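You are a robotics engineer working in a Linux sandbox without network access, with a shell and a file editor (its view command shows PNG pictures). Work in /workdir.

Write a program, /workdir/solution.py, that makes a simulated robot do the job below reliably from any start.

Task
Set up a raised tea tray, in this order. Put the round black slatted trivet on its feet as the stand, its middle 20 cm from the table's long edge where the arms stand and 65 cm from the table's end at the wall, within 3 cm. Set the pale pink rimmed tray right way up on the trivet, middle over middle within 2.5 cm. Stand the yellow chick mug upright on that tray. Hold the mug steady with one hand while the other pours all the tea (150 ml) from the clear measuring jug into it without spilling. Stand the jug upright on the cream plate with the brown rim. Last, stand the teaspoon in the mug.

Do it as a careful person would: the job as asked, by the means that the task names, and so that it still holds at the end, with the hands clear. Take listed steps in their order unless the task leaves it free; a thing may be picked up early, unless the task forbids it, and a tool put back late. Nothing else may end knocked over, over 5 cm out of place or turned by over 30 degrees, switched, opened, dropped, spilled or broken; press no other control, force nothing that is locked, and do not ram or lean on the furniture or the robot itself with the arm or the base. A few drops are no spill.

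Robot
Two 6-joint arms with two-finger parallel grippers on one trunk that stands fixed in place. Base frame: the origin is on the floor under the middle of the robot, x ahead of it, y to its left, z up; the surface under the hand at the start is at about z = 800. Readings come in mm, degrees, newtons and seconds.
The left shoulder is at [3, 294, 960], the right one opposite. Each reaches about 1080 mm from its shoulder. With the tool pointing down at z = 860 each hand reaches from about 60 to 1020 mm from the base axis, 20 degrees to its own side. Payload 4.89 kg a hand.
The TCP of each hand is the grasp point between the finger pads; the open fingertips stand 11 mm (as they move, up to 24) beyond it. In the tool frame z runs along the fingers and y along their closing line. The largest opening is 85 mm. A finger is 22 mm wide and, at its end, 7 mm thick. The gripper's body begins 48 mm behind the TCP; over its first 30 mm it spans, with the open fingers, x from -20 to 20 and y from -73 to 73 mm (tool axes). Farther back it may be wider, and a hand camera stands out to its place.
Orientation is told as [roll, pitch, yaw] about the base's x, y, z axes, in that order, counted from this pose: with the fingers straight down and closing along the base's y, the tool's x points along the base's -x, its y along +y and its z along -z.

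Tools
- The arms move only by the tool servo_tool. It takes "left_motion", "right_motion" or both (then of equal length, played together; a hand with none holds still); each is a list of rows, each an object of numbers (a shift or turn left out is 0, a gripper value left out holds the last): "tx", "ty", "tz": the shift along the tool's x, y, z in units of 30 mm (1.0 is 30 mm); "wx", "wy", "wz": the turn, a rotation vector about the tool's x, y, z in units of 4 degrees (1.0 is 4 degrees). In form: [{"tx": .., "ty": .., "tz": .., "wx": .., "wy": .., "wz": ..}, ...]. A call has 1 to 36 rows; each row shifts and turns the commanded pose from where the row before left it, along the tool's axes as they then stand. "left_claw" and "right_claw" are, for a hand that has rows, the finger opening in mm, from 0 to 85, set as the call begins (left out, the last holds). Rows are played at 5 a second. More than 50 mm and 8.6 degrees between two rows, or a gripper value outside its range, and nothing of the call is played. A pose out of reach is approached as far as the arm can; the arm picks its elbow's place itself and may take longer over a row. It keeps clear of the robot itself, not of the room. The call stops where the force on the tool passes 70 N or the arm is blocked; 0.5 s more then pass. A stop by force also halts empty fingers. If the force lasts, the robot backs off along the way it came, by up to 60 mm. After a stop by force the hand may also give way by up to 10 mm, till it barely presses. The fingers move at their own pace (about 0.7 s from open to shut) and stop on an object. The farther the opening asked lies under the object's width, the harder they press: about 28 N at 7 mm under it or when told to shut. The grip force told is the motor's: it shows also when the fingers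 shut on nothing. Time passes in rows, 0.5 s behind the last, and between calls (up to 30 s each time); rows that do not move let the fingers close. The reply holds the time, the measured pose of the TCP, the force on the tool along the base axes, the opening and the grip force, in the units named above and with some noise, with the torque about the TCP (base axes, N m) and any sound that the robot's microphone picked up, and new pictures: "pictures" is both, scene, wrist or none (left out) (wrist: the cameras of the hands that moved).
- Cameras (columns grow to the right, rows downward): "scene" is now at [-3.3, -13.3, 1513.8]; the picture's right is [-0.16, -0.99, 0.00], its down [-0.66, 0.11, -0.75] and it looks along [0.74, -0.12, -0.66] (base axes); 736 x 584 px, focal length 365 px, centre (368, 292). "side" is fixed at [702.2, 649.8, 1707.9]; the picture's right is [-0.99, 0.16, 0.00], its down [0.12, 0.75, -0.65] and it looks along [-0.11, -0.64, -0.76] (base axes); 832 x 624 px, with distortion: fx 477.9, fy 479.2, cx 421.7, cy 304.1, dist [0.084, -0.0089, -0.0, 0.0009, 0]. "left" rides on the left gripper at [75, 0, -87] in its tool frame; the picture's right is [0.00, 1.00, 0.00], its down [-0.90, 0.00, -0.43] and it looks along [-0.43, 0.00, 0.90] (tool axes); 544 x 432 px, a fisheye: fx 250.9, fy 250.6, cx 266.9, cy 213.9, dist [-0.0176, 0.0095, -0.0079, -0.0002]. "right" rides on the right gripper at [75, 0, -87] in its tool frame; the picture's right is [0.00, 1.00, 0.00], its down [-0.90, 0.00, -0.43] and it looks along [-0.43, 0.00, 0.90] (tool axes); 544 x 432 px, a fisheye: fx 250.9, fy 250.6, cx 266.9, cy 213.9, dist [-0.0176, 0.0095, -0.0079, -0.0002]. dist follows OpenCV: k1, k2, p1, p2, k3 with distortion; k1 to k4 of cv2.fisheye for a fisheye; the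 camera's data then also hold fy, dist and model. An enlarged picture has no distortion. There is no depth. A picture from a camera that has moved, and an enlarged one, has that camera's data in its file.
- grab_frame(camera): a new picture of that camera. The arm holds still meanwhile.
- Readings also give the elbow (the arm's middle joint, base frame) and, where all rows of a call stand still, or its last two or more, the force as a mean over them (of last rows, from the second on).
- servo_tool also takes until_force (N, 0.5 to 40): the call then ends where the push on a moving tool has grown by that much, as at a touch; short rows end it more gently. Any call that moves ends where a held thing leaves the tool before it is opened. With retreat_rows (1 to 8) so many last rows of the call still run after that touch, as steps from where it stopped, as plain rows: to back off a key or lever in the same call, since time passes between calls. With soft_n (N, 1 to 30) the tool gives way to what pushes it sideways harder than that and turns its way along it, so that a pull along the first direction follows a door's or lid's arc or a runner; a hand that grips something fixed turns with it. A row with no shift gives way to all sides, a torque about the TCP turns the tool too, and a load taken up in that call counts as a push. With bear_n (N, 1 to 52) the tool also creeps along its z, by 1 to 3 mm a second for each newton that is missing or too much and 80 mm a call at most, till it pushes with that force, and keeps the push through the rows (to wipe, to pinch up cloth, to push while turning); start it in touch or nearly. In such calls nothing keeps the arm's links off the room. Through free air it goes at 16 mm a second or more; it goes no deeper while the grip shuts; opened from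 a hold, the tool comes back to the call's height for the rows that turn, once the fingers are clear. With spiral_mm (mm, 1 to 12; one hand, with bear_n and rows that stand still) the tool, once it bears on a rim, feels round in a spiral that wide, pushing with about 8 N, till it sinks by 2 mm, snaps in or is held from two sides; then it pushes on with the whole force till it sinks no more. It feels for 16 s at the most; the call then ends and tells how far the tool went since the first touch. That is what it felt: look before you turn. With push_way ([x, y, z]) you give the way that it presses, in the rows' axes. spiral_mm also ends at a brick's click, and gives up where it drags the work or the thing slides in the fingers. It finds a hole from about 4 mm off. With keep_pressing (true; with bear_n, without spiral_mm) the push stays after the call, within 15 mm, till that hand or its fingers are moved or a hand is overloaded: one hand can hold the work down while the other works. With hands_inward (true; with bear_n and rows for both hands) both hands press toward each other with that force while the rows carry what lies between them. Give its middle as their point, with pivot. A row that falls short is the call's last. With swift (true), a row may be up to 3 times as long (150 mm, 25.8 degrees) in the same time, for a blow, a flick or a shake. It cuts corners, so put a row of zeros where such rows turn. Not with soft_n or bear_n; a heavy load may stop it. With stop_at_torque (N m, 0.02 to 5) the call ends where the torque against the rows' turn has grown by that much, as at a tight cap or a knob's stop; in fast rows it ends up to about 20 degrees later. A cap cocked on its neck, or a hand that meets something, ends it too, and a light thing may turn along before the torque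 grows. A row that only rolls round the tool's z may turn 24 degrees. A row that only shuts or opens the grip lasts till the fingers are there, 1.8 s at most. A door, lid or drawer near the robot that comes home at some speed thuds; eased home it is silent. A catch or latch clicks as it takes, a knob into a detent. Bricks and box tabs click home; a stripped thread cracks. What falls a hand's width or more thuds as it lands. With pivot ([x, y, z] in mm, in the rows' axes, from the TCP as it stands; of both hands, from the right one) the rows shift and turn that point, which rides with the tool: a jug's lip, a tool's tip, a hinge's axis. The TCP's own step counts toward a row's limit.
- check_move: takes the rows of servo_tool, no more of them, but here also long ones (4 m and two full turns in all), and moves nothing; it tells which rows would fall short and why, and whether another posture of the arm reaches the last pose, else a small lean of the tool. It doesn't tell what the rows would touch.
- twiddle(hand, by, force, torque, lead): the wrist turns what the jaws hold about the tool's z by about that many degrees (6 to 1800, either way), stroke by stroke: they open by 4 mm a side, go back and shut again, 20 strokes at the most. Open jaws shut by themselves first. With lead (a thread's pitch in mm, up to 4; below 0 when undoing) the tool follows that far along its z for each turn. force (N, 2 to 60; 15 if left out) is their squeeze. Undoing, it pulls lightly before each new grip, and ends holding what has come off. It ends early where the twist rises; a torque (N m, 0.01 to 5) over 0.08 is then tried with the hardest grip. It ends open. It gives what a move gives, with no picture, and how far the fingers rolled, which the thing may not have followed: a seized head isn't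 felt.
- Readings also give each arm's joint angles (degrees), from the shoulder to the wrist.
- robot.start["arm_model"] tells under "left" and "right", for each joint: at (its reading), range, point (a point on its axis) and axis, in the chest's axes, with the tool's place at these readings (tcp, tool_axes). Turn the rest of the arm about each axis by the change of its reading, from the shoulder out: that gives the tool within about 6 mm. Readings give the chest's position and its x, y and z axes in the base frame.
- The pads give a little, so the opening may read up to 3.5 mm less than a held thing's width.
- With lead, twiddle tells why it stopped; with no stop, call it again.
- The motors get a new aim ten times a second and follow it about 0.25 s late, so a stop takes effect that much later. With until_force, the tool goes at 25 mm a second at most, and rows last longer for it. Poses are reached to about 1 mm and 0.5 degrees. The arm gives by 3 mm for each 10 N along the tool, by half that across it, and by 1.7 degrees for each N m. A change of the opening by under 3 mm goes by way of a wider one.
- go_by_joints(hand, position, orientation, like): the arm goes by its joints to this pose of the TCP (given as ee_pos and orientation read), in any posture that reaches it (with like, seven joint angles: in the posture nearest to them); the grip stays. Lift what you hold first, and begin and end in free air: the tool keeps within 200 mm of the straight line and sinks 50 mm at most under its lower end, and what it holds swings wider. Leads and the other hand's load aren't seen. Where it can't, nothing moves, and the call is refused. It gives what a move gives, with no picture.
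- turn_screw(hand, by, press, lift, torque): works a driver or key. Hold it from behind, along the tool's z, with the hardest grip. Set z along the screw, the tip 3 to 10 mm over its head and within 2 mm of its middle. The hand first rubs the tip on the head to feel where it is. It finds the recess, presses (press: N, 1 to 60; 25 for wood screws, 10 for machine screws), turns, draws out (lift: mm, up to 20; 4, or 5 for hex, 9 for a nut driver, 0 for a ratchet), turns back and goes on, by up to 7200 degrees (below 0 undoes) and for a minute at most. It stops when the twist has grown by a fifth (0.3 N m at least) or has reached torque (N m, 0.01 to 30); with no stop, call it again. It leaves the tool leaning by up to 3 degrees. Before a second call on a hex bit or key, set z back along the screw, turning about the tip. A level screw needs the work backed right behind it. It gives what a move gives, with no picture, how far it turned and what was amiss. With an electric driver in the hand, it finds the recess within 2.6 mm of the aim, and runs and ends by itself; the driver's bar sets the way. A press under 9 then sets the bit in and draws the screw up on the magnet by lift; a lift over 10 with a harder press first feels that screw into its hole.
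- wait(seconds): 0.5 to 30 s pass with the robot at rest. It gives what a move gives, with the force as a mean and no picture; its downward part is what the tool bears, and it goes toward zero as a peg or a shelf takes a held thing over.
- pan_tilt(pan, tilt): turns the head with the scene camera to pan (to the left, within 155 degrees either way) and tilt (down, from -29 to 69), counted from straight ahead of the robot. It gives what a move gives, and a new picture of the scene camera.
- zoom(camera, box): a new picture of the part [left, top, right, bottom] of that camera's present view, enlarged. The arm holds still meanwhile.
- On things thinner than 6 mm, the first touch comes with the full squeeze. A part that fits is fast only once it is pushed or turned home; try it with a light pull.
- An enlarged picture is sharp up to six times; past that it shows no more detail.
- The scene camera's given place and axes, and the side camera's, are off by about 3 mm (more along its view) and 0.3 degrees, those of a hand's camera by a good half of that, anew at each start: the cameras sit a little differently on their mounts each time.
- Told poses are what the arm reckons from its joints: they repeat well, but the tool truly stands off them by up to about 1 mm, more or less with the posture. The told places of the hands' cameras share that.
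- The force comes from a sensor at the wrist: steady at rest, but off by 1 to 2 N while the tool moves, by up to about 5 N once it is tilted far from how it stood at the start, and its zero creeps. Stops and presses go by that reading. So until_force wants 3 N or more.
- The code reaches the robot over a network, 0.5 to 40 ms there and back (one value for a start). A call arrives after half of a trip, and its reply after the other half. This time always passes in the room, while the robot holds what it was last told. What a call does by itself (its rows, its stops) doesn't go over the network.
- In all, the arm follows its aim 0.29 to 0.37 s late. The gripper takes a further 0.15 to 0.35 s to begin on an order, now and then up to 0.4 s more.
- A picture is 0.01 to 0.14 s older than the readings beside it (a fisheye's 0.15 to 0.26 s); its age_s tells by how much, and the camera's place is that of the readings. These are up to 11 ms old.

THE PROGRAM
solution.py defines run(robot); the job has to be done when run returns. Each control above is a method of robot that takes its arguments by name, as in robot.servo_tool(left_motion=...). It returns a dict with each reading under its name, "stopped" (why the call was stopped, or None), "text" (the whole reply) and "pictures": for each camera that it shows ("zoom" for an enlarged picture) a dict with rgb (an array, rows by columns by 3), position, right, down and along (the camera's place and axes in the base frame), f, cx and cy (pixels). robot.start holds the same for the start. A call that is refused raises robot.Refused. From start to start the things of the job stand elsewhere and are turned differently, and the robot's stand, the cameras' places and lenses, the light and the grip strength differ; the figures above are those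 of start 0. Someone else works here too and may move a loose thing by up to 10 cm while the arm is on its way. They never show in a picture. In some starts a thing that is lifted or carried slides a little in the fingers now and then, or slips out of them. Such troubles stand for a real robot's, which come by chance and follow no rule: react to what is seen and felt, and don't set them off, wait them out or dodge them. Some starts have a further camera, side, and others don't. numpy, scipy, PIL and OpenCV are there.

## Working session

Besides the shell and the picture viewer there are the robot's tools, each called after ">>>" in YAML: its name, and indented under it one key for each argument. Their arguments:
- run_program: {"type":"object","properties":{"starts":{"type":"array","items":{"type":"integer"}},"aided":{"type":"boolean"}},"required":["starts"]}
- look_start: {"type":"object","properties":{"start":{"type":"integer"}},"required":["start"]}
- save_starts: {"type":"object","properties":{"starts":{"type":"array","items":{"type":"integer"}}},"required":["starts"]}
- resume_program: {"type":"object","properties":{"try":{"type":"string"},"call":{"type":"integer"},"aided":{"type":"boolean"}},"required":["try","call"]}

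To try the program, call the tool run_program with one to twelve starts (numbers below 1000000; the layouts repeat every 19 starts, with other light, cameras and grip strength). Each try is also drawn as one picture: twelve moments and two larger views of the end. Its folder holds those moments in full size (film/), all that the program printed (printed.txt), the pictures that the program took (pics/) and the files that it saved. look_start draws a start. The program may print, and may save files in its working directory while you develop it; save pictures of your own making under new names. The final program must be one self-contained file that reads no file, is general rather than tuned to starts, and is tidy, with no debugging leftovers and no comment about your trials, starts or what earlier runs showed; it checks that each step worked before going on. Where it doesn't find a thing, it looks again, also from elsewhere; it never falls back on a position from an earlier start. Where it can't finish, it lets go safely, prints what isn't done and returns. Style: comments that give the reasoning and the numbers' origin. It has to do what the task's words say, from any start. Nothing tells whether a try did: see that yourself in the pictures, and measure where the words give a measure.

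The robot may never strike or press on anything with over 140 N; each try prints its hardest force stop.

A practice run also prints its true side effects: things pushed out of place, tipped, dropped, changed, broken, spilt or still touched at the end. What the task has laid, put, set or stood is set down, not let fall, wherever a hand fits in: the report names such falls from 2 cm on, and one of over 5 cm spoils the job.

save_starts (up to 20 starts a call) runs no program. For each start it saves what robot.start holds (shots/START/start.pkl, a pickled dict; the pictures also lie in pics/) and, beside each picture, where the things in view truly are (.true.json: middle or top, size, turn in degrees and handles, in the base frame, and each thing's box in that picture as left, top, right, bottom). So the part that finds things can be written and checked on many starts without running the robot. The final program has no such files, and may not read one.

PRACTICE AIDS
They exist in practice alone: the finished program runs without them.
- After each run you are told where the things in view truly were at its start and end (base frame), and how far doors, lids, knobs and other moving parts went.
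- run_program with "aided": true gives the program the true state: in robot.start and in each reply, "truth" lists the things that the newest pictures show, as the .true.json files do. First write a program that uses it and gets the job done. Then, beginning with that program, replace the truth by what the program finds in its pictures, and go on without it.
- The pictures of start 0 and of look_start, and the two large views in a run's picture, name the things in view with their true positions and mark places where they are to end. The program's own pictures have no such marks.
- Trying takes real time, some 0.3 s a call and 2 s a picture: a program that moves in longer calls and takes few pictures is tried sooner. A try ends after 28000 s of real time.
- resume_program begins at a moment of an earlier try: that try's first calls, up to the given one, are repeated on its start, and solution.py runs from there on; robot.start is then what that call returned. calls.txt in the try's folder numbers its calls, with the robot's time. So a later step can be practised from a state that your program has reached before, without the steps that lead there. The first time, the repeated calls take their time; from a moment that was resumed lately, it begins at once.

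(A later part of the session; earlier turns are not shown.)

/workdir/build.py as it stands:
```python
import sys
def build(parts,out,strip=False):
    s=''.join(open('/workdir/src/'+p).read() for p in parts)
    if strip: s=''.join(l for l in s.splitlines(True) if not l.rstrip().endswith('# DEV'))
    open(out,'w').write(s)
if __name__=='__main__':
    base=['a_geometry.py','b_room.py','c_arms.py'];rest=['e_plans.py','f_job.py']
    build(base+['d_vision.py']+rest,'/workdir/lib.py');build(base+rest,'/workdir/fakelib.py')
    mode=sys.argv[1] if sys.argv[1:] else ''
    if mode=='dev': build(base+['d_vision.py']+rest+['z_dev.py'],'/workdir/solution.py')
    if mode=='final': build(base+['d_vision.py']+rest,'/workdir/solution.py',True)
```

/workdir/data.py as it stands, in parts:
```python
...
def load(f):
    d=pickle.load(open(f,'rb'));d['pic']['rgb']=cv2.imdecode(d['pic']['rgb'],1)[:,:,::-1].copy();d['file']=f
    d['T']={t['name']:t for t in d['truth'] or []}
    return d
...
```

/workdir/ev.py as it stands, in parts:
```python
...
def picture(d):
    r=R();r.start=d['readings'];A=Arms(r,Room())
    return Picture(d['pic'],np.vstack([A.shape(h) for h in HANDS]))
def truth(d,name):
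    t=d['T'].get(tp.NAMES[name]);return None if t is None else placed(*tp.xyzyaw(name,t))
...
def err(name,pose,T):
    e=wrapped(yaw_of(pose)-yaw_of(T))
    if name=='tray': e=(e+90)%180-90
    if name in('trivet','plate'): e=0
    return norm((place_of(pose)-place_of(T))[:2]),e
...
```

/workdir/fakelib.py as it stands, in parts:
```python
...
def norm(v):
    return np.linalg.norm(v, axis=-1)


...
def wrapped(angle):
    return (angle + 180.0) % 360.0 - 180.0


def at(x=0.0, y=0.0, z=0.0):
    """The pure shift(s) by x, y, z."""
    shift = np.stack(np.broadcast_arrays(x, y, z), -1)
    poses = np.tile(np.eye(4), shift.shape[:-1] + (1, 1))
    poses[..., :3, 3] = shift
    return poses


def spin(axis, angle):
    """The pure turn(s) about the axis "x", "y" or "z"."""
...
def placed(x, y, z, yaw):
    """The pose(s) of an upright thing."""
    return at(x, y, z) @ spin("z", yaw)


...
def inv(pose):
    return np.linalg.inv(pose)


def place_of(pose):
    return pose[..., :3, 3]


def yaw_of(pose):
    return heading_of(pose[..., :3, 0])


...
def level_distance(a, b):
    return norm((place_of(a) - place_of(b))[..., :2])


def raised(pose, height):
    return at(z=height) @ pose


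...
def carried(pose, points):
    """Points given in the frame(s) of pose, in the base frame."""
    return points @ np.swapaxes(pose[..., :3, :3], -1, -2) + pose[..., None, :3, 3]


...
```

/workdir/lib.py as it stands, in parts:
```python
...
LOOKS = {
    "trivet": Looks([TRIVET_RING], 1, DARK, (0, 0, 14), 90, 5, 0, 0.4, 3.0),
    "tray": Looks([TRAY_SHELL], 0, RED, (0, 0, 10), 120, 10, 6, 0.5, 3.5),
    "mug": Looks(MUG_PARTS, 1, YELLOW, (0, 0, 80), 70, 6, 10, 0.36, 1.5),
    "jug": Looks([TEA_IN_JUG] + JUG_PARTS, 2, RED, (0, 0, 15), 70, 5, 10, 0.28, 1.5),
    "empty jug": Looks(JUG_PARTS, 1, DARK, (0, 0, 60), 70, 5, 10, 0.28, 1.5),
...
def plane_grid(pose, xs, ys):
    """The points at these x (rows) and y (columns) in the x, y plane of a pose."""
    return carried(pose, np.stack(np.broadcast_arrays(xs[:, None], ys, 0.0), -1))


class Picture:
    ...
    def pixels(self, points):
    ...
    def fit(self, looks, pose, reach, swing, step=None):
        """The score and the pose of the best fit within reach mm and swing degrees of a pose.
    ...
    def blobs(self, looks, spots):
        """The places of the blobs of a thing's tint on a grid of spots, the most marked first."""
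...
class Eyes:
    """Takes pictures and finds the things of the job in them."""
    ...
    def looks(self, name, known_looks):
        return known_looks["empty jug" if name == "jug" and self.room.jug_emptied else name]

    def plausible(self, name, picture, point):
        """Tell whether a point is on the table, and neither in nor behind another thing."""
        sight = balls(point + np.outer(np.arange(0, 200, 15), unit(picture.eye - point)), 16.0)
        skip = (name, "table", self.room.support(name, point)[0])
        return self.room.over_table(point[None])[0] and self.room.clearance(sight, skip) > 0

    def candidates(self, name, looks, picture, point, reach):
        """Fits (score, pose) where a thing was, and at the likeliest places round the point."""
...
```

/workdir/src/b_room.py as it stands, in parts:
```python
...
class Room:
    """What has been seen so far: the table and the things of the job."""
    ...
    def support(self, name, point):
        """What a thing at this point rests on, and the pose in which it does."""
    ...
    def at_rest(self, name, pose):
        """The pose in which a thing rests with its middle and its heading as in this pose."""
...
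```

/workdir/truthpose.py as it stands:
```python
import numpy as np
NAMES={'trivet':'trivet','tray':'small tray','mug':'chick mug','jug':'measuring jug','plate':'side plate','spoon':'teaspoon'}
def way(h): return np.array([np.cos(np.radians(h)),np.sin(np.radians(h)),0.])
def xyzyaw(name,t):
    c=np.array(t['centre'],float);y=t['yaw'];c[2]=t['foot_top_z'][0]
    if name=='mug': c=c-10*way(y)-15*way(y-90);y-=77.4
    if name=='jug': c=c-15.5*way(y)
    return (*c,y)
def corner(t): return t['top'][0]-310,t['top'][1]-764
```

```bash
cd /workdir; python build.py dev; cat ev.py; cat data.py; timeout 550 python t49.py 2>&1 | tail -60
```

```text
import os;os.environ['OMP_NUM_THREADS']='1';os.environ['OPENBLAS_NUM_THREADS']='1'
import data,sys,time,truthpose as tp
from lib import *
cv2.setNumThreads(1)
class R: pass
def picture(d):
    r=R();r.start=d['readings'];A=Arms(r,Room())
    return Picture(d['pic'],np.vstack([A.shape(h) for h in HANDS]))
def truth(d,name):
    t=d['T'].get(tp.NAMES[name]);return None if t is None else placed(*tp.xyzyaw(name,t))
def draw(P,looks,pose,im=None,col=(0,255,0),k=2):
    if im is None:
        im=P.camera['rgb'][:,:,::-1].copy();im[P.hidden]=im[P.hidden]//2+np.uint8([90,0,0]);im=cv2.resize(im,None,fx=k,fy=k,interpolation=cv2.INTER_CUBIC)
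    for part in looks.parts:
        u,v=P.pixels(outline(carried(pose,part.points),P.eye)[0])
        for a,b in zip(u,v): cv2.circle(im,(int((a+.5)*k),int((b+.5)*k)),2,col,-1)
    return im
def err(name,pose,T):
    e=wrapped(yaw_of(pose)-yaw_of(T))
    if name=='tray': e=(e+90)%180-90
    if name in('trivet','plate'): e=0
    return norm((place_of(pose)-place_of(T))[:2]),e
def eyes_for(d,known=True):
    room=Room();d0=data.load(sorted(__import__('glob').glob(d['file'].rsplit('/',1)[0]+'/p*_scene.pkl'))[0]) if 'back table' not in d['T'] else d
    room.corner=at(*tp.corner(d0['T']['back table']),800.)
    if known:
        for n in tp.NAMES:
            T=truth(d,n)
            if T is not None: room.things[n]=T
        if 'tray' in room.things and room.things['tray'][2,3]>810: room.things['trivet']=room.on_table(200,650)
    return Eyes(None,None,room)
import glob,pickle,cv2,numpy as np
import truthpose as tp
def load(f):
    d=pickle.load(open(f,'rb'));d['pic']['rgb']=cv2.imdecode(d['pic']['rgb'],1)[:,:,::-1].copy();d['file']=f
    d['T']={t['name']:t for t in d['truth'] or []}
    return d
def files(pat='runs/*'): return sorted(glob.glob('/workdir/'+pat+'/p[0-9]*.pkl'))
start0/p173_right.pkl true [ 100. -102.   19.] yaw 166.0 tilt 11 z [816.0, 857.0]
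start0/p182_right.pkl true [ 100. -102.   19.] yaw 166.0 tilt 11 z [816.0, 857.0] | 0.40 err [ 1. -0.  2.] 2 pitch 14 grips 161 steep 4
start0/p240_left.pkl true [-173.  -47.  -10.] yaw -2.0 tilt 176 z [797.0, 819.0]
start0/p242_left.pkl true [-173.  -47.  -10.] yaw -2.0 tilt 176 z [797.0, 819.0]
start1/p180_right.pkl true [ 159. -127.  -11.] yaw -155.0 tilt 5 z [799.0, 815.0]
start1/p182_right.pkl true [ 159. -127.  -11.] yaw -155.0 tilt 5 z [799.0, 815.0] | 0.40 err [17.  9.  0.] 0 pitch -0 grips 81 steep 0
start1/p222_left.pkl true [ 15. -53.  69.] yaw -49.0 tilt 104 z [817.0, 958.0]
start1/p231_left.pkl true [ 15. -53.  69.] yaw -49.0 tilt 104 z [817.0, 958.0]
start1/p597_right.pkl true [ 24. -87.  50.] yaw -68.0 tilt 141 z [818.0, 918.0]
start1/p606_left.pkl true [ 24. -87.  50.] yaw -68.0 tilt 141 z [818.0, 918.0]
start13/p157_left.pkl true [ 124. -165.  -11.] yaw -126.0 tilt 18 z [796.0, 819.0] | 0.74 err [-1. -5.  0.] 0 pitch -0 grips 192 steep 14
start13/p159_left.pkl true [ 124. -165.  -11.] yaw -126.0 tilt 18 z [796.0, 819.0] | 0.64 err [ 0. -4.  0.] -1 pitch -0 grips 202 steep 14
start17/p169_right.pkl true [  11. -144.   18.] yaw -98.0 tilt 31 z [793.0, 879.0] | 0.45 err [-2. -5. -2.] 1 pitch 34 grips 183 steep 10
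start17/p176_right.pkl true [  26. -200.    7.] yaw -109.0 tilt 24 z [792.0, 857.0] | 0.50 err [-1. -3. -1.] -1 pitch 18 grips 212 steep 16
start17/p183_right.pkl true [  26. -200.    7.] yaw -109.0 tilt 24 z [792.0, 857.0] | 0.58 err [ 1. -2. -1.] -3 pitch 18 grips 206 steep 18
start17/p222_right.pkl true [ 41. -44.  48.] yaw -119.0 tilt 40 z [815.0, 916.0]
start17/p224_right.pkl true [ 41. -44.  48.] yaw -119.0 tilt 40 z [815.0, 916.0]
start2/p157_right.pkl true [  61. -165.  -11.] yaw -157.0 tilt 18 z [796.0, 819.0] | 0.49 err [1. 1. 0.] -1 pitch -0 grips 0 steep 0
start2/p159_right.pkl true [  61. -165.  -11.] yaw -157.0 tilt 18 z [796.0, 819.0]
start2/p240_left.pkl true [ -39. -103.   17.] yaw -18.0 tilt 11 z [816.0, 853.0]
start2/p249_right.pkl true [ -39. -103.   17.] yaw -18.0 tilt 11 z [816.0, 853.0]
start2/p346_right.pkl true [  -1. -107.   10.] yaw -14.0 tilt 13 z [817.0, 839.0]
start2/p348_right.pkl true [  -1. -107.   10.] yaw -14.0 tilt 13 z [817.0, 839.0]
start3/p158_right.pkl true [  20. -160.   19.] yaw 96.0 tilt 10 z [817.0, 857.0] | 0.49 err [-0.  2. 10.] -1 pitch 23 grips 190 steep 16
start3/p167_right.pkl true [  20. -160.   19.] yaw 96.0 tilt 10 z [817.0, 857.0]
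start3/p198_right.pkl true [ -74. -106.   15.] yaw 34.0 tilt 173 z [818.0, 849.0]
start3/p207_right.pkl true [ -74. -106.   15.] yaw 34.0 tilt 173 z [818.0, 849.0]
start4/p157_left.pkl true [100. -67.  19.] yaw -137.0 tilt 10 z [817.0, 856.0]
start4/p159_left.pkl true [100. -67.  19.] yaw -137.0 tilt 10 z [817.0, 856.0]
start5/p142_left.pkl true [-62.  53.  63.] yaw -25.0 tilt 55 z [820.0, 942.0]
start5/p151_left.pkl true [-62.  53.  63.] yaw -25.0 tilt 55 z [820.0, 942.0]
start6/p158_left.pkl true [ 90. -24.  19.] yaw -122.0 tilt 13 z [815.0, 858.0]
start6/p167_right.pkl true [ 90. -24.  19.] yaw -122.0 tilt 13 z [815.0, 858.0]
start7/p173_right.pkl true [ 170. -129.  -11.] yaw -130.0 tilt 0 z [800.0, 814.0] | 0.56 err [-0. -3.  0.] -1 pitch -0 grips 226 steep 0
start7/p175_right.pkl true [ 170. -129.  -11.] yaw -130.0 tilt 0 z [800.0, 814.0] | 0.68 err [-2. -3.  0.] -0 pitch -0 grips 232 steep 0
start7/p214_right.pkl true [ 93. -60.  19.] yaw -133.0 tilt 13 z [816.0, 857.0] | 0.52 err [ 0. -3.  1.] 1 pitch 11 grips 32 steep 5
start7/p223_right.pkl true [ 93. -60.  19.] yaw -133.0 tilt 13 z [816.0, 857.0]
start8/p173_right.pkl true [  97. -149.   19.] yaw 113.0 tilt 11 z [816.0, 857.0]
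start8/p175_right.pkl true [  97. -149.   19.] yaw 113.0 tilt 11 z [816.0, 857.0]
start9/p206_right.pkl true [ -17. -158.   19.] yaw 39.0 tilt 10 z [817.0, 857.0]
start9/p215_right.pkl true [ -17. -158.   19.] yaw 39.0 tilt 10 z [817.0, 857.0]
start9/p249_left.pkl true [-25. -98.  73.] yaw -77.0 tilt 132 z [834.0, 949.0]
start9/p258_right.pkl true [-25. -98.  73.] yaw -77.0 tilt 132 z [834.0, 949.0]
```

```bash
cd /workdir; cat > t51.py <<'E'
import pickle,glob
from ev import *
import data
for f in ['0/p173_right','2/p159_right','2/p249_right','2/p346_right','3/p167_right','4/p159_left','6/p167_right','7/p223_right','8/p175_right','9/p215_right','0/p242_left','1/p180_right']:
    d=data.load('runs/035_start'+f+'.pkl');P=picture(d)
    t=d['T']['teaspoon'];c=np.array(t['centre'],float)
    room=Room();room.corner=d['state']['corner'];room.things.update(d['state']['things']);room.jug_emptied=True
    room.things.pop('spoon',None)
    E=Eyes(None,None,room);looks=LOOKS['spoon']
    T=room.at_rest('spoon',placed(c[0],c[1],0,t['yaw']))
    s,p=P.fit(looks,T,9,6)
    point=np.r_[c[:2],800.]
    offsets=np.arange(-220,220,5.)
    level=raised(room.support('spoon',point)[1],looks.blob[2])
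    bl=P.blobs(looks,plane_grid(level,offsets,offsets))
    bowl=place_of(T@at(*looks.blob))
    # where the bowl shows on that level
    ray=bowl-P.eye; on=P.eye+ray*(level[2,3]-P.eye[2])/ray[2]
    dd=norm((bl-on)[:,:2]); k=np.argmin(dd)
    pl=[E.plausible('spoon',P,b) for b in bl[:k+1]]
    fits=E.candidates('spoon',looks,P,point,220.)
    print(f,'true-fit %.2f'%s,'err',np.round(place_of(p)-place_of(T)),'blob rank',k,'off %.0f'%dd[k],'plaus',pl[-1],'n plaus before',sum(pl[:-1]),'| fits',[(round(float(a),2),int(level_distance(b,T))) for a,b in fits])
E
python t51.py
```

```text
0/p173_right true-fit 0.35 err [ 2. -1.  0.] blob rank 14 off 14 plaus True n plaus before 5 | fits [(0.26, 164), (0.28, 192), (0.26, 19), (0.17, 222)]
2/p159_right true-fit 0.41 err [-2.  5.  0.] blob rank 0 off 3 plaus True n plaus before 0 | fits [(0.38, 2), (0.11, 148), (0.09, 246), (0.1, 193)]
2/p249_right true-fit 0.43 err [ 3.  2. -0.] blob rank 5 off 22 plaus False n plaus before 0 | fits [(0.15, 88), (0.12, 264), (0.1, 181), (0.15, 291)]
2/p346_right true-fit 0.47 err [2. 2. 0.] blob rank 0 off 13 plaus False n plaus before 0 | fits [(0.22, 3), (0.08, 253), (0.18, 209)]
3/p167_right true-fit 0.49 err [ 5. -7.  3.] blob rank 11 off 5 plaus False n plaus before 2 | fits [(0.34, 28), (0.23, 130), (0.11, 195), (0.18, 271)]
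4/p159_left true-fit 0.58 err [-3.  2. -0.] blob rank 12 off 10 plaus True n plaus before 4 | fits [(0.37, 322), (0.27, 15), (0.21, 245), (0.19, 178)]
6/p167_right true-fit 0.40 err [-4.  3.  0.] blob rank 5 off 12 plaus False n plaus before 1 | fits [(0.2, 288), (0.17, 232), (0.2, 268), (0.18, 204)]
7/p223_right true-fit 0.47 err [ 1. -8.  1.] blob rank 3 off 50 plaus False n plaus before 1 | fits [(0.24, 43), (0.19, 235), (0.2, 204), (0.13, 114)]
8/p175_right true-fit 0.41 err [ 5. -9.  3.] blob rank 2 off 21 plaus False n plaus before 1 | fits [(0.3, 16), (0.13, 233), (0.12, 36), (0.08, 199)]
9/p215_right true-fit 0.60 err [ 0. -0. -0.] blob rank 7 off 9 plaus True n plaus before 1 | fits [(0.37, 21), (0.67, 2), (0.14, 126), (0.1, 86)]
0/p242_left true-fit 0.31 err [-5. -5.  0.] blob rank 10 off 17 plaus True n plaus before 1 | fits [(0.28, 155), (0.29, 7), (0.17, 127)]
1/p180_right true-fit 0.66 err [1. 1. 0.] blob rank 3 off 13 plaus True n plaus before 3 | fits [(0.24, 188), (0.23, 219), (0.32, 0)]
```

```bash
cd /workdir; cat > t52.py <<'E'
import pickle,glob,sys
from ev import *
import data
def locate(self,name,picture,point,reach,mode):
    looks=self.looks(name,LOOKS)
    fits=self.candidates(name,looks,picture,point,reach)
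    if not fits: return None
    if mode==0: fits=[max(fits,key=first)]
    for _ in range(1 if mode<2 else 2):
        fits=[picture.fit(looks,self.room.at_rest(name,p),(3 if mode<3 else 6)*looks.step,(2 if mode<3 else 4)*looks.turn) for _,p in fits]
    return max(fits,key=first)
tot=np.zeros((4,3),int)
for run in sorted(glob.glob('runs/035_*')):
    seen={}
    for f in sorted(glob.glob(run+'/p*.pkl')):
        d=pickle.load(open(f,'rb'))
        if d['note'][0]!='spoon' or 'look_down' not in d['where'] or 'spoon' not in d['where'].split('>')[0]: continue
        t=[t for t in d['truth'] if t['name']=='teaspoon']
        if not t: continue
        t=t[0];c=np.array(t['centre'],float)
        if norm(c[:2]-place_of(d['state']['things']['tray'])[:2])>215 or t['foot_top_z'][1]>890: continue
        d=data.load(f);P=picture(d)
        u,v=P.pixels(c[None]);
        if not(130<u[0]<410 and 60<v[0]<290): continue
        key=tuple(c)
        seen[key]=seen.get(key,0)+1
        if seen[key]>3: continue
        room=Room();room.corner=d['state']['corner'];room.things.update(d['state']['things']);room.jug_emptied=True
        room.things.pop('spoon',None)
        E=Eyes(None,None,room)
        txt=f"{f[9:]:26s} {np.round(c-place_of(room.things['tray']))} tilt {t['tilt']}"
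        for mode in range(4):
            r=locate(E,'spoon',P,np.r_[c[:2],800.],220.,mode)
            if r:
                m=carried(r[1],np.array([[0,0,7.]]))[0]
                e=norm((m-c)[:2]);txt+=f" | {r[0]:.2f} {e:3.0f} {wrapped(yaw_of(r[1])-t['yaw']):4.0f}"
                tot[mode,0 if r[0]<.38 else 1 if e<20 else 2]+=1
        print(txt,flush=True)
print(tot)
E
timeout 570 python t52.py
```

```text
start0/p173_right.pkl      [ 100. -102.   19.] tilt 11 | 0.28 194  -36 | 0.28 194  -36 | 0.28  25  177 | 0.28  25  177
start0/p182_right.pkl      [ 100. -102.   19.] tilt 11 | 0.40   1    2 | 0.40   1    2 | 0.40   1    2 | 0.40   1    2
start0/p191_right.pkl      [ 100. -102.   19.] tilt 11 | 0.28  18 -167 | 0.28  18 -167 | 0.28  17 -167 | 0.28  17 -167
start0/p240_left.pkl       [-173.  -47.  -10.] tilt 176 | 0.20 127 -107 | 0.20 127 -107 | 0.21 131 -109 | 0.22 143  -85
start0/p242_left.pkl       [-173.  -47.  -10.] tilt 176 | 0.31   7    4 | 0.31   7    4 | 0.31   8    4 | 0.34 101  -85
start0/p244_left.pkl       [-173.  -47.  -10.] tilt 176 | 0.26  79  175 | 0.26  79  175 | 0.25  80 -176 | 0.30 100  166
start1/p180_right.pkl      [ 159. -127.  -11.] tilt 5 | 0.32   0 -175 | 0.32   0 -175 | 0.32   0 -175 | 0.30  14  178
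start1/p182_right.pkl      [ 159. -127.  -11.] tilt 5 | 0.40  19    0 | 0.40  19    0 | 0.40  19    0 | 0.52   2   -1
start13/p157_left.pkl      [ 124. -165.  -11.] tilt 18 | 0.74   5    0 | 0.74   5    0 | 0.74   5    0 | 0.74   5    0
start13/p159_left.pkl      [ 124. -165.  -11.] tilt 18 | 0.64   4   -1 | 0.64   4   -1 | 0.64   4   -1 | 0.64   4   -1
start17/p169_right.pkl     [  11. -144.   18.] tilt 31 | 0.45   6    1 | 0.45   6    1 | 0.48   1    1 | 0.48   1    1
start17/p176_right.pkl     [  26. -200.    7.] tilt 24 | 0.50   3   -1 | 0.50   3   -1 | 0.49   3   -1 | 0.49   3   -1
start17/p183_right.pkl     [  26. -200.    7.] tilt 24 | 0.58   2   -3 | 0.58   2   -3 | 0.58   2   -4 | 0.58   2   -4
start2/p157_right.pkl      [  61. -165.  -11.] tilt 18 | 0.49   1   -1 | 0.49   1   -1 | 0.49   1   -1 | 0.49   1   -1
start2/p159_right.pkl      [  61. -165.  -11.] tilt 18 | 0.38   2   -1 | 0.38   2   -1 | 0.38   2   -1 | 0.38   2   -1
start2/p240_left.pkl       [ -39. -103.   17.] tilt 11 | 0.17 245  120 | 0.17 245  120 | 0.19 257  122 | 0.19 258  142
start2/p249_right.pkl      [ -39. -103.   17.] tilt 11 | 0.13 101  -63 | 0.15 306  134 | 0.15  89  -69 | 0.15 311  115
start2/p251_right.pkl      [ -39. -103.   17.] tilt 11 | 0.12 235 -148 | 0.12 235 -148 | 0.13 237 -152 | 0.19 235 -169
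start2/p346_right.pkl      [  -1. -107.   10.] tilt 13 | 0.20   3 -176 | 0.20   3 -176 | 0.25 195   19 | 0.26 187   -1
start2/p348_right.pkl      [  -1. -107.   10.] tilt 13 | 0.09  95  -80 | 0.09  95  -80 | 0.09  93  -72 | 0.10  85  -83
start3/p158_right.pkl      [  20. -160.   19.] tilt 10 | 0.49   2   -1 | 0.49   2   -1 | 0.49   2   -2 | 0.49   2   -2
start3/p167_right.pkl      [  20. -160.   19.] tilt 10 | 0.34  32  169 | 0.34  32  169 | 0.34  20  169 | 0.34  20  169
start3/p176_right.pkl      [  20. -160.   19.] tilt 10 | 0.25   2  176 | 0.25 190 -167 | 0.25 221  -11 | 0.28   8  176
start3/p198_right.pkl      [ -74. -106.   15.] tilt 173 | 0.30 286   28 | 0.30 286   28 | 0.32 297   31 | 0.36 305   33
start3/p207_right.pkl      [ -74. -106.   15.] tilt 173 | 0.35 306   60 | 0.35 306   60 | 0.38 315   62 | 0.40 320   63
start3/p209_right.pkl      [ -74. -106.   15.] tilt 173 | 0.30  32 -178 | 0.30  32 -178 | 0.24 197 -131 | 0.24 175 -133
start4/p157_left.pkl       [100. -67.  19.] tilt 10 | 0.37 369  -79 | 0.37 369  -79 | 0.37 369  -79 | 0.37 369  -79
start4/p159_left.pkl       [100. -67.  19.] tilt 10 | 0.37 322  173 | 0.37 322  173 | 0.37 322  173 | 0.37 322  173
start6/p158_left.pkl       [ 90. -24.  19.] tilt 13 | 0.34 244 -133 | 0.34 244 -133 | 0.34 244 -133 | 0.34 244 -133
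start6/p167_right.pkl      [ 90. -24.  19.] tilt 13 | 0.20 289  174 | 0.21 273  -63 | 0.20 271  -65 | 0.20 271  -65
start6/p176_left.pkl       [ 90. -24.  19.] tilt 13 | 0.31 179  -75 | 0.31 179  -75 | 0.31 179  -75 | 0.31 179  -75
start7/p173_right.pkl      [ 170. -129.  -11.] tilt 0 | 0.56   3   -1 | 0.56   3   -1 | 0.56   3   -1 | 0.56   3   -1
start7/p175_right.pkl      [ 170. -129.  -11.] tilt 0 | 0.68   4   -0 | 0.68   4   -0 | 0.68   4   -0 | 0.68   4   -0
start7/p214_right.pkl      [ 93. -60.  19.] tilt 13 | 0.52   3    1 | 0.52   3    1 | 0.51   3    1 | 0.51   3    1
start7/p223_right.pkl      [ 93. -60.  19.] tilt 13 | 0.32  47 -178 | 0.32  47 -178 | 0.32  47 -178 | 0.32  47 -178
start7/p225_right.pkl      [ 93. -60.  19.] tilt 13 | 0.26   6  176 | 0.26   6  176 | 0.32   5  171 | 0.28   4  173
start8/p173_right.pkl      [  97. -149.   19.] tilt 11 | 0.25  21 -171 | 0.25  21 -171 | 0.25  21 -172 | 0.25  21 -172
start8/p175_right.pkl      [  97. -149.   19.] tilt 11 | 0.33  12 -171 | 0.33  12 -171 | 0.32  13 -171 | 0.32  12 -171
start9/p206_right.pkl      [ -17. -158.   19.] tilt 10 | 0.35  84  180 | 0.35  84  180 | 0.35  84  180 | 0.35  67 -180
start9/p215_right.pkl      [ -17. -158.   19.] tilt 10 | 0.11  13    2 | 0.35  25 -174 | 0.56   6   -3 | 0.39   6    3
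start9/p227_left.pkl       [ -17. -158.   19.] tilt 10 | 0.42   7    3 | 0.42   7    3 | 0.42   5   -4 | 0.42   5   -4
[[28 13  0]
 [28 13  0]
 [26 14  1]
 [26 14  1]]
```

```bash
cd /workdir; python - <<'E'
s=open('t52.py').read()
a=s.index("    if mode==0:");b=s.index("tot=np")
s=s[:a]+'''    if mode==0: fits=[max(fits,key=first)]
    if mode>0: fits=fits+[(s,p@spin('z',180.)) for s,p in fits]
    k={0:(3,2),1:(3,2),2:(8,4),3:(8,4)}[mode]
    fits=[picture.fit(looks,self.room.at_rest(name,p),k[0]*looks.step,k[1]*looks.turn) for _,p in fits]
    if mode==3: return picture.fit(looks,self.room.at_rest(name,max(fits,key=first)[1]),3*looks.step,2*looks.turn)
    return max(fits,key=first)
'''+s[b:]
open('t53.py','w').write(s)
E
timeout 570 python t53.py
```

```text
start0/p173_right.pkl      [ 100. -102.   19.] tilt 11 | 0.28 194  -36 | 0.32  19    4 | 0.38   9    5 | 0.37   5    6
start0/p182_right.pkl      [ 100. -102.   19.] tilt 11 | 0.40   1    2 | 0.41   2    4 | 0.41   2    4 | 0.40   1    2
start0/p191_right.pkl      [ 100. -102.   19.] tilt 11 | 0.28  18 -167 | 0.48   3   -2 | 0.48   3   -2 | 0.48   4   -1
start0/p240_left.pkl       [-173.  -47.  -10.] tilt 176 | 0.20 127 -107 | 0.20 127 -107 | 0.24 158  100 | 0.25 163   88
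start0/p242_left.pkl       [-173.  -47.  -10.] tilt 176 | 0.31   7    4 | 0.33   8 -170 | 0.37  12    6 | 0.37  12    6
start0/p244_left.pkl       [-173.  -47.  -10.] tilt 176 | 0.26  79  175 | 0.28  23    5 | 0.36   8   -6 | 0.47  24   -5
start1/p180_right.pkl      [ 159. -127.  -11.] tilt 5 | 0.32   0 -175 | 0.66   1    0 | 0.66   1    0 | 0.66   1    0
start1/p182_right.pkl      [ 159. -127.  -11.] tilt 5 | 0.40  19    0 | 0.52   2   -1 | 0.52   2   -1 | 0.52   2   -1
start13/p157_left.pkl      [ 124. -165.  -11.] tilt 18 | 0.74   5    0 | 0.74   5    0 | 0.74   5    0 | 0.74   5    0
start13/p159_left.pkl      [ 124. -165.  -11.] tilt 18 | 0.64   4   -1 | 0.65   4   -1 | 0.65   4   -1 | 0.65   4   -1
start17/p169_right.pkl     [  11. -144.   18.] tilt 31 | 0.45   6    1 | 0.45   6    1 | 0.45   6    1 | 0.48   1    1
start17/p176_right.pkl     [  26. -200.    7.] tilt 24 | 0.50   3   -1 | 0.50   3   -1 | 0.50   3   -1 | 0.49   3   -1
start17/p183_right.pkl     [  26. -200.    7.] tilt 24 | 0.58   2   -3 | 0.58   2   -3 | 0.58   2   -3 | 0.58   2   -4
start2/p157_right.pkl      [  61. -165.  -11.] tilt 18 | 0.49   1   -1 | 0.49   1   -1 | 0.49   1   -1 | 0.49   1   -1
start2/p159_right.pkl      [  61. -165.  -11.] tilt 18 | 0.38   2   -1 | 0.38   2   -1 | 0.38   2   -1 | 0.38   2   -1
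start2/p240_left.pkl       [ -39. -103.   17.] tilt 11 | 0.17 245  120 | 0.17 245  120 | 0.19 258  111 | 0.19 253  102
start2/p249_right.pkl      [ -39. -103.   17.] tilt 11 | 0.13 101  -63 | 0.20 171 -149 | 0.20 171 -149 | 0.20 172 -149
start2/p251_right.pkl      [ -39. -103.   17.] tilt 11 | 0.12 235 -148 | 0.18 236   34 | 0.27 240   22 | 0.26 238   34
start2/p346_right.pkl      [  -1. -107.   10.] tilt 13 | 0.20   3 -176 | 0.47   3    2 | 0.47   3    2 | 0.47   3    2
start2/p348_right.pkl      [  -1. -107.   10.] tilt 13 | 0.09  95  -80 | 0.09  95  -80 | 0.16  81  109 | 0.16  71  110
start3/p158_right.pkl      [  20. -160.   19.] tilt 10 | 0.49   2   -1 | 0.49   1   -0 | 0.49   1   -0 | 0.45   6   -0
start3/p167_right.pkl      [  20. -160.   19.] tilt 10 | 0.34  32  169 | 0.51  28   -2 | 0.59   9   -4 | 0.55   4    3
start3/p176_right.pkl      [  20. -160.   19.] tilt 10 | 0.25   2  176 | 0.52   5    1 | 0.52   5    1 | 0.54   6    1
start3/p198_right.pkl      [ -74. -106.   15.] tilt 173 | 0.30 286   28 | 0.30 286   28 | 0.35 300   32 | 0.36 305   33
start3/p207_right.pkl      [ -74. -106.   15.] tilt 173 | 0.35 306   60 | 0.35 306   60 | 0.39 320   63 | 0.40 320   63
start3/p209_right.pkl      [ -74. -106.   15.] tilt 173 | 0.30  32 -178 | 0.40 191   47 | 0.42   9    7 | 0.41   9    7
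start4/p157_left.pkl       [100. -67.  19.] tilt 10 | 0.37 369  -79 | 0.38  18    2 | 0.59   3   -0 | 0.65   2   -0
start4/p159_left.pkl       [100. -67.  19.] tilt 10 | 0.37 322  173 | 0.43  20   -0 | 0.52   7    3 | 0.60   3   -0
start6/p158_left.pkl       [ 90. -24.  19.] tilt 13 | 0.34 244 -133 | 0.34 244 -133 | 0.34 244 -133 | 0.34 244 -133
start6/p167_right.pkl      [ 90. -24.  19.] tilt 13 | 0.20 289  174 | 0.26 286   -6 | 0.26 286   -6 | 0.26 287   -6
start6/p176_left.pkl       [ 90. -24.  19.] tilt 13 | 0.31 179  -75 | 0.31 179  -75 | 0.31 179  -75 | 0.31 179  -75
start7/p173_right.pkl      [ 170. -129.  -11.] tilt 0 | 0.56   3   -1 | 0.56   3   -1 | 0.56   3   -1 | 0.56   3   -1
start7/p175_right.pkl      [ 170. -129.  -11.] tilt 0 | 0.68   4   -0 | 0.68   4   -0 | 0.68   4   -0 | 0.68   4   -0
start7/p214_right.pkl      [ 93. -60.  19.] tilt 13 | 0.52   3    1 | 0.52   3    1 | 0.52   3    1 | 0.51   3    1
start7/p223_right.pkl      [ 93. -60.  19.] tilt 13 | 0.32  47 -178 | 0.39  32    2 | 0.39  32    2 | 0.16  19    2
start7/p225_right.pkl      [ 93. -60.  19.] tilt 13 | 0.26   6  176 | 0.35 221  -46 | 0.49   5    2 | 0.50   3   -0
start8/p173_right.pkl      [  97. -149.   19.] tilt 11 | 0.25  21 -171 | 0.31  24    1 | 0.40  10    7 | 0.36  11    0
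start8/p175_right.pkl      [  97. -149.   19.] tilt 11 | 0.33  12 -171 | 0.44  10   -0 | 0.44  10   -0 | 0.33   6   -5
start9/p206_right.pkl      [ -17. -158.   19.] tilt 10 | 0.35  84  180 | 0.37  34   -1 | 0.43  17   -3 | 0.45  13   -3
start9/p215_right.pkl      [ -17. -158.   19.] tilt 10 | 0.11  13    2 | 0.49  29   -2 | 0.57   7   -3 | 0.18  14   -2
start9/p227_left.pkl       [ -17. -158.   19.] tilt 10 | 0.42   7    3 | 0.42   7    3 | 0.38  14    3 | 0.42  11    1
[[28 13  0]
 [17 19  5]
 [13 26  2]
 [16 23  2]]
```

```bash
cd /workdir; ls runs | sed 's/_start.*//' | uniq -c | tr '\n' ' '; echo; for b in $(ls runs | sed 's/_start.*//' | uniq); do echo -n "$b:$(ls runs/${b}_*/p[0-9]*.pkl 2>/dev/null | wc -l) "; done; echo; cat src/z_dev.py; df -h . | tail -1
```

```text
      1 002       1 003       1 004       1 005       1 006       1 007       1 008       1 009       1 010       1 011       1 012       2 013       8 014       3 015      12 016      12 017      10 018       3 019      12 020       2 021      12 022       4 023      12 024       3 025       3 026       3 027      12 028      12 029      12 030      12 031      12 032       1 033       1 034      12 035 
002:0 003:0 004:0 005:0 006:0 007:0 008:0 009:0 010:0 011:0 012:0 013:48 014:205 015:195 016:36 017:36 018:511 019:0 020:729 021:58 022:768 023:336 024:731 025:0 026:80 027:88 028:738 029:702 030:782 031:750 032:0 033:36 034:14 035:1778 


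# ---- development logging (not part of the final program)
import pickle as _pickle, time as _time, sys as _sys
_sys.path.insert(0, '/workdir')
import truthpose as _tp
_run = run
_CENTRE = dict(tray=[0, 0, 10], mug=[16.8, 6.5, 57], jug=[15.5, 0, 72], spoon=[0, 0, 7])


class _Spy:
    def __init__(s, robot):
        s._r = robot; s.start = robot.start; s.Refused = robot.Refused; s.n = 0; s.last = robot.start
        s.log = open('log.txt', 'w'); s.truth = {}; s.T = {}; s.ref = {}

    def __getattr__(s, name):
        f = getattr(s._r, name)

        def call(**k):
            r = f(**k); s.n += 1
            fr = _sys._getframe(1); where = []; thing = None; job = None
            while fr and fr.f_code.co_name != 'run':
                if fr.f_code.co_name not in ('play', 'follow', '<genexpr>', '<listcomp>', 'go'): where.append(fr.f_code.co_name)
                if thing is None and isinstance(fr.f_locals.get('name'), str): thing = fr.f_locals['name']
                fr = fr.f_back
            job = fr.f_locals.get('job')
            where = '>'.join(where[::-1]).replace('_step', '')
            if 'clock' in r: s.last = r
            txt = f"{s.n:3d} {s.last['clock']:6.1f} {where}"
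            for h in HANDS:
                if h + '_motion' in k or k.get('hand') == h:
                    txt += f" {h[0]} n{len(k.get(h + '_motion', []))} {r[h + '_ee_pos']} {r[h + '_orientation']} F{r[h + '_force']} M{r[h + '_torque']} gap {r[h + '_finger_gap']} {r[h + '_gripper_force']}"
            if r.get('stopped'): txt += ' STOP ' + r['stopped'].replace('the force on the tool changed by as much as was asked', 'touch').split('; the comm')[0]
            txt += ''.join(' | ' + l for l in r['text'].split('\n') if 'sound' in l.lower() or 'left the' in l)
            for t in r.get('truth', []):
                if 'foot_top_z' in t and t['name'] in _tp.NAMES.values():
                    v = (t['centre'], t['yaw'], t['tilt'], t['foot_top_z'])
                    if r.get('pictures'): s.T[t['name']] = t
                    if s.truth.get(t['name']) != v:
                        s.truth[t['name']] = v; txt += f"\n        {t['name']} {v}"
            for h in HANDS:
                held = job.arms.holding[h]
                if not held: s.ref[h] = None
                elif h + '_motion' in k:
                    t = {t['name']: t for t in r.get('truth', [])}.get(_tp.NAMES[held[0]])
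                    if t:
                        T = at(*r[h + '_ee_pos']); T[:3, :3] = Rotation.from_euler('xyz', r[h + '_orientation'], degrees=True).as_matrix() @ TOOL_DOWN
                        P = T @ inv(held[1]); c = carried(inv(P), np.array([t['centre']], float))[0] - _CENTRE[held[0]]
                        txt += f"\n      @@ {held[0]} off {np.round(c).tolist()} tilt {t['tilt']} (supposed {np.degrees(np.arccos(min(P[2, 2], 1))):.0f}) gap {r[h + '_finger_gap']} low {t['foot_top_z'][0]}"
            print(txt, file=s.log, flush=True)
            for cam, c in (r.get('pictures') or {}).items():
                d = dict(c); d['rgb'] = cv2.imencode('.png', c['rgb'][:, :, ::-1])[1]
                state = dict(things=dict(job.things), corner=job.room.corner, holding=dict(job.arms.holding), emptied=job.room.jug_emptied)
                _pickle.dump(dict(cam=cam, pic=d, truth=r.get('truth'), note=(thing, where.split('>')[-2:][0]), where=where, args=k if name != 'servo_tool' else None, state=state,
                                  readings={a: b for a, b in s.last.items() if a not in ('pictures', 'text', 'truth')}), open(f'p{s.n:03d}_{cam}.pkl', 'wb'))
            return r
        return call


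def _err(spy, name, pose):
    t = spy.T.get(_tp.NAMES[name])
    txt = f"at {np.round(place_of(pose), 1).tolist()} yaw {yaw_of(pose):.1f}"
    if t is None: return txt
    T = placed(*_tp.xyzyaw(name, t))
    return txt + f" err {level_distance(pose, T):.1f} mm {wrapped(yaw_of(pose) - yaw_of(T)):.1f} deg"


def run(robot):
    spy = _Spy(robot)
    locate, recheck, corner = Eyes.locate, Eyes.recheck, Picture.table_corner
    say = lambda *a: print('      ##', *a, file=spy.log, flush=True)

    def _locate(s, name, *a):
        r = locate(s, name, *a); say('locate', name, r and f"{r[0]:.2f} {_err(spy, name, r[1])}"); return r

    def _recheck(s, name, *a):
        r = recheck(s, name, *a); say('recheck', name, np.round(s.dbg, 2), r[0], r[1] is not None and _err(spy, name, r[1]), 'known', _err(spy, name, s.room.things[name])); return r

    def _corner(s, *a):
        r = corner(s, *a); say('corner', r is not None and f"{np.round(place_of(r), 1).tolist()} {yaw_of(r):.2f} goal {np.round(place_of(r @ at(200, 650)), 1).tolist()}"); return r
    into = Eyes.look_into_mug

    def _into(s, *a):
        r = into(s, *a); say('into', np.round(s.dbg, 2).tolist()); return r
    Eyes.look_into_mug = _into
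    Eyes.locate, Eyes.recheck, Picture.table_corner = _locate, _recheck, _corner
    _run(spy)
    print('calls', spy.n, 'clock', spy.last['clock'], 'cpu', round(_time.process_time(), 1))
/dev/vda        252G  9.3G   72G  12% /
```

```bash
cd /workdir; cat > t54.py <<'E'
# chance scores for the spoon: all look_down pictures (of anything), old and new locate; the true spoon's fits are left out
import pickle,glob,sys
from ev import *
import data
part=int(sys.argv[1])
fs=[f for b in ('028','029','030','031') for f in sorted(glob.glob(f'runs/{b}_*/p*.pkl'))]
n=0
for f in fs[part::2]:
    d=pickle.load(open(f,'rb'))
    if not('look_down' in d['where'] or 'search' in d['where']) or d['state']['corner'] is None or d['cam']=='scene' or not d['truth'] or len(d['state']['things'])<5: continue
    n+=1
    if n%2: continue
    d=data.load(f);P=picture(d)
    room=Room();room.corner=d['state']['corner'];room.things.update(d['state']['things']);room.jug_emptied=d['state']['emptied']
    room.things.pop('spoon',None)
    T=truth(d,'spoon')
    ray=P.axes[2]-0.17*P.axes[1];point=P.eye+ray*(800-P.eye[2])/ray[2]
    E=Eyes(None,None,room);looks=LOOKS['spoon']
    fits=E.candidates('spoon',looks,P,point,450. if d['cam']=='zoom' else 220.)
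    if not fits: continue
    old=[P.fit(looks,room.at_rest('spoon',p),9,6) for _,p in fits]
    new=[P.fit(looks,room.at_rest('spoon',p@spin('z',t)),24,12) for _,p in fits for t in (0,180)]
    far=lambda fits:max(((s,p) for s,p in fits if T is None or level_distance(p,T)>80),key=first,default=(0,np.eye(4)))
    near=lambda fits:max(((s,p) for s,p in fits if T is not None and level_distance(p,T)<=80),key=first,default=(0,np.eye(4)))
    o,w=far(old),far(new);a,b=near(old),near(new)
    print(f[5:],d['cam'],'%.2f %.2f'%(o[0],w[0]),np.round(place_of(inv(room.corner)@w[1])).tolist(),'true %.2f %.2f'%(a[0],b[0]),*([np.round(err('spoon',x[1],T),1).tolist() for x in (a,b)] if b[0] else []),flush=True)
E
(timeout 560 python t54.py 0 > o1.txt &  timeout 560 python t54.py 1 > o2.txt; wait); cat o1.txt o2.txt | wc -l; cat o1.txt o2.txt | awk '{o+=($3>=0.38);n+=($4>=0.38)}END{print o,n}'; cat o1.txt o2.txt | sort -k4 -n -r | head -40
```

```text
394
15 58
029_start163/p069_left.pkl left 0.26 0.51 [628.0, 887.0, 0.0] true 0.00 0.00
029_start161/p025_left.pkl left 0.18 0.50 [364.0, 114.0, 0.0] true 0.00 0.00
030_start172/p068_left.pkl left 0.38 0.49 [645.0, 689.0, 0.0] true 0.00 0.00
030_start174/p161_zoom.pkl zoom 0.17 0.48 [412.0, 1012.0, 0.0] true 0.00 0.00
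030_start174/p229_zoom.pkl zoom 0.17 0.47 [411.0, 1012.0, 0.0] true 0.00 0.00
029_start168/p129_right.pkl right 0.16 0.47 [408.0, 932.0, 0.0] true 0.00 0.00
028_start147/p019_left.pkl left 0.44 0.47 [127.0, 782.0, 0.0] true 0.00 0.00
031_start182/p012_left.pkl left 0.33 0.46 [207.0, 1080.0, 0.0] true 0.00 0.00
031_start176/p139_left.pkl left 0.35 0.46 [227.0, 1096.0, 0.0] true 0.00 0.00
030_start174/p300_zoom.pkl zoom 0.17 0.46 [413.0, 1008.0, 0.0] true 0.00 0.00
029_start168/p176_right.pkl right 0.19 0.46 [410.0, 929.0, 0.0] true 0.00 0.00
029_start167/p019_left.pkl left 0.46 0.46 [93.0, 769.0, 0.0] true 0.00 0.00
028_start150/p019_left.pkl left 0.44 0.46 [326.0, 772.0, 0.0] true 0.00 0.00
028_start146/p131_left.pkl left 0.26 0.46 [611.0, 682.0, 0.0] true 0.00 0.00
031_start176/p041_right.pkl right 0.45 0.45 [280.0, 317.0, 18.0] true 0.30 0.63 [1.9, -175.4] [1.6, -1.4]
029_start165/p056_right.pkl right 0.19 0.45 [201.0, 519.0, 2.0] true 0.69 0.69 [3.6, -0.1] [3.6, -0.1]
028_start155/p161_left.pkl left 0.24 0.45 [228.0, 1037.0, 0.0] true 0.00 0.00
028_start148/p111_right.pkl right 0.28 0.45 [396.0, 900.0, 0.0] true 0.00 0.00
030_start172/p045_right.pkl right 0.42 0.44 [449.0, 826.0, 0.0] true 0.00 0.00
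030_start171/p023_left.pkl left 0.26 0.44 [183.0, 697.0, 0.0] true 0.44 0.44 [1.8, -1.0] [1.8, -1.0]
031_start183/p065_right.pkl right 0.41 0.43 [387.0, 819.0, 0.0] true 0.00 0.00
031_start136/p088_left.pkl left 0.25 0.43 [224.0, 1029.0, 0.0] true 0.00 0.00
030_start173/p083_left.pkl left 0.26 0.43 [110.0, 815.0, 32.0] true 0.00 0.00
029_start169/p132_left.pkl left 0.30 0.43 [216.0, 1027.0, 0.0] true 0.00 0.00
029_start164/p024_left.pkl left 0.43 0.43 [335.0, 878.0, 0.0] true 0.00 0.00
028_start153/p175_right.pkl right 0.33 0.43 [444.0, 825.0, 0.0] true 0.00 0.00
028_start149/p129_right.pkl right 0.21 0.43 [403.0, 942.0, 0.0] true 0.00 0.00
028_start148/p203_right.pkl right 0.19 0.43 [394.0, 899.0, 0.0] true 0.00 0.00
031_start182/p129_right.pkl right 0.21 0.42 [388.0, 953.0, 0.0] true 0.00 0.00
031_start174/p094_left.pkl left 0.25 0.42 [504.0, 530.0, 0.0] true 0.59 0.59 [8.1, -1.9] [8.1, -1.9]
030_start174/p087_left.pkl left 0.38 0.42 [492.0, 553.0, 0.0] true 0.54 0.54 [7.8, -1.5] [7.8, -1.5]
029_start164/p065_right.pkl right 0.42 0.42 [399.0, 813.0, 0.0] true 0.00 0.00
028_start153/p065_right.pkl right 0.21 0.42 [456.0, 824.0, 0.0] true 0.00 0.00
030_start174/p206_right.pkl right 0.40 0.41 [201.0, 502.0, 17.0] true 0.00 0.00
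029_start161/p142_right.pkl right 0.20 0.41 [412.0, 934.0, 0.0] true 0.00 0.00
031_start178/p065_right.pkl right 0.25 0.40 [142.0, 817.0, 24.0] true 0.00 0.00
031_start159/p079_left.pkl left 0.32 0.40 [294.0, 780.0, 29.0] true 0.00 0.00
030_start178/p179_right.pkl right 0.19 0.40 [347.0, 942.0, 0.0] true 0.00 0.00
030_start177/p046_left.pkl left 0.34 0.40 [3.0, 542.0, 0.0] true 0.00 0.00
030_start174/p260_zoom.pkl zoom 0.38 0.40 [571.0, 101.0, 0.0] true 0.00 0.00
```

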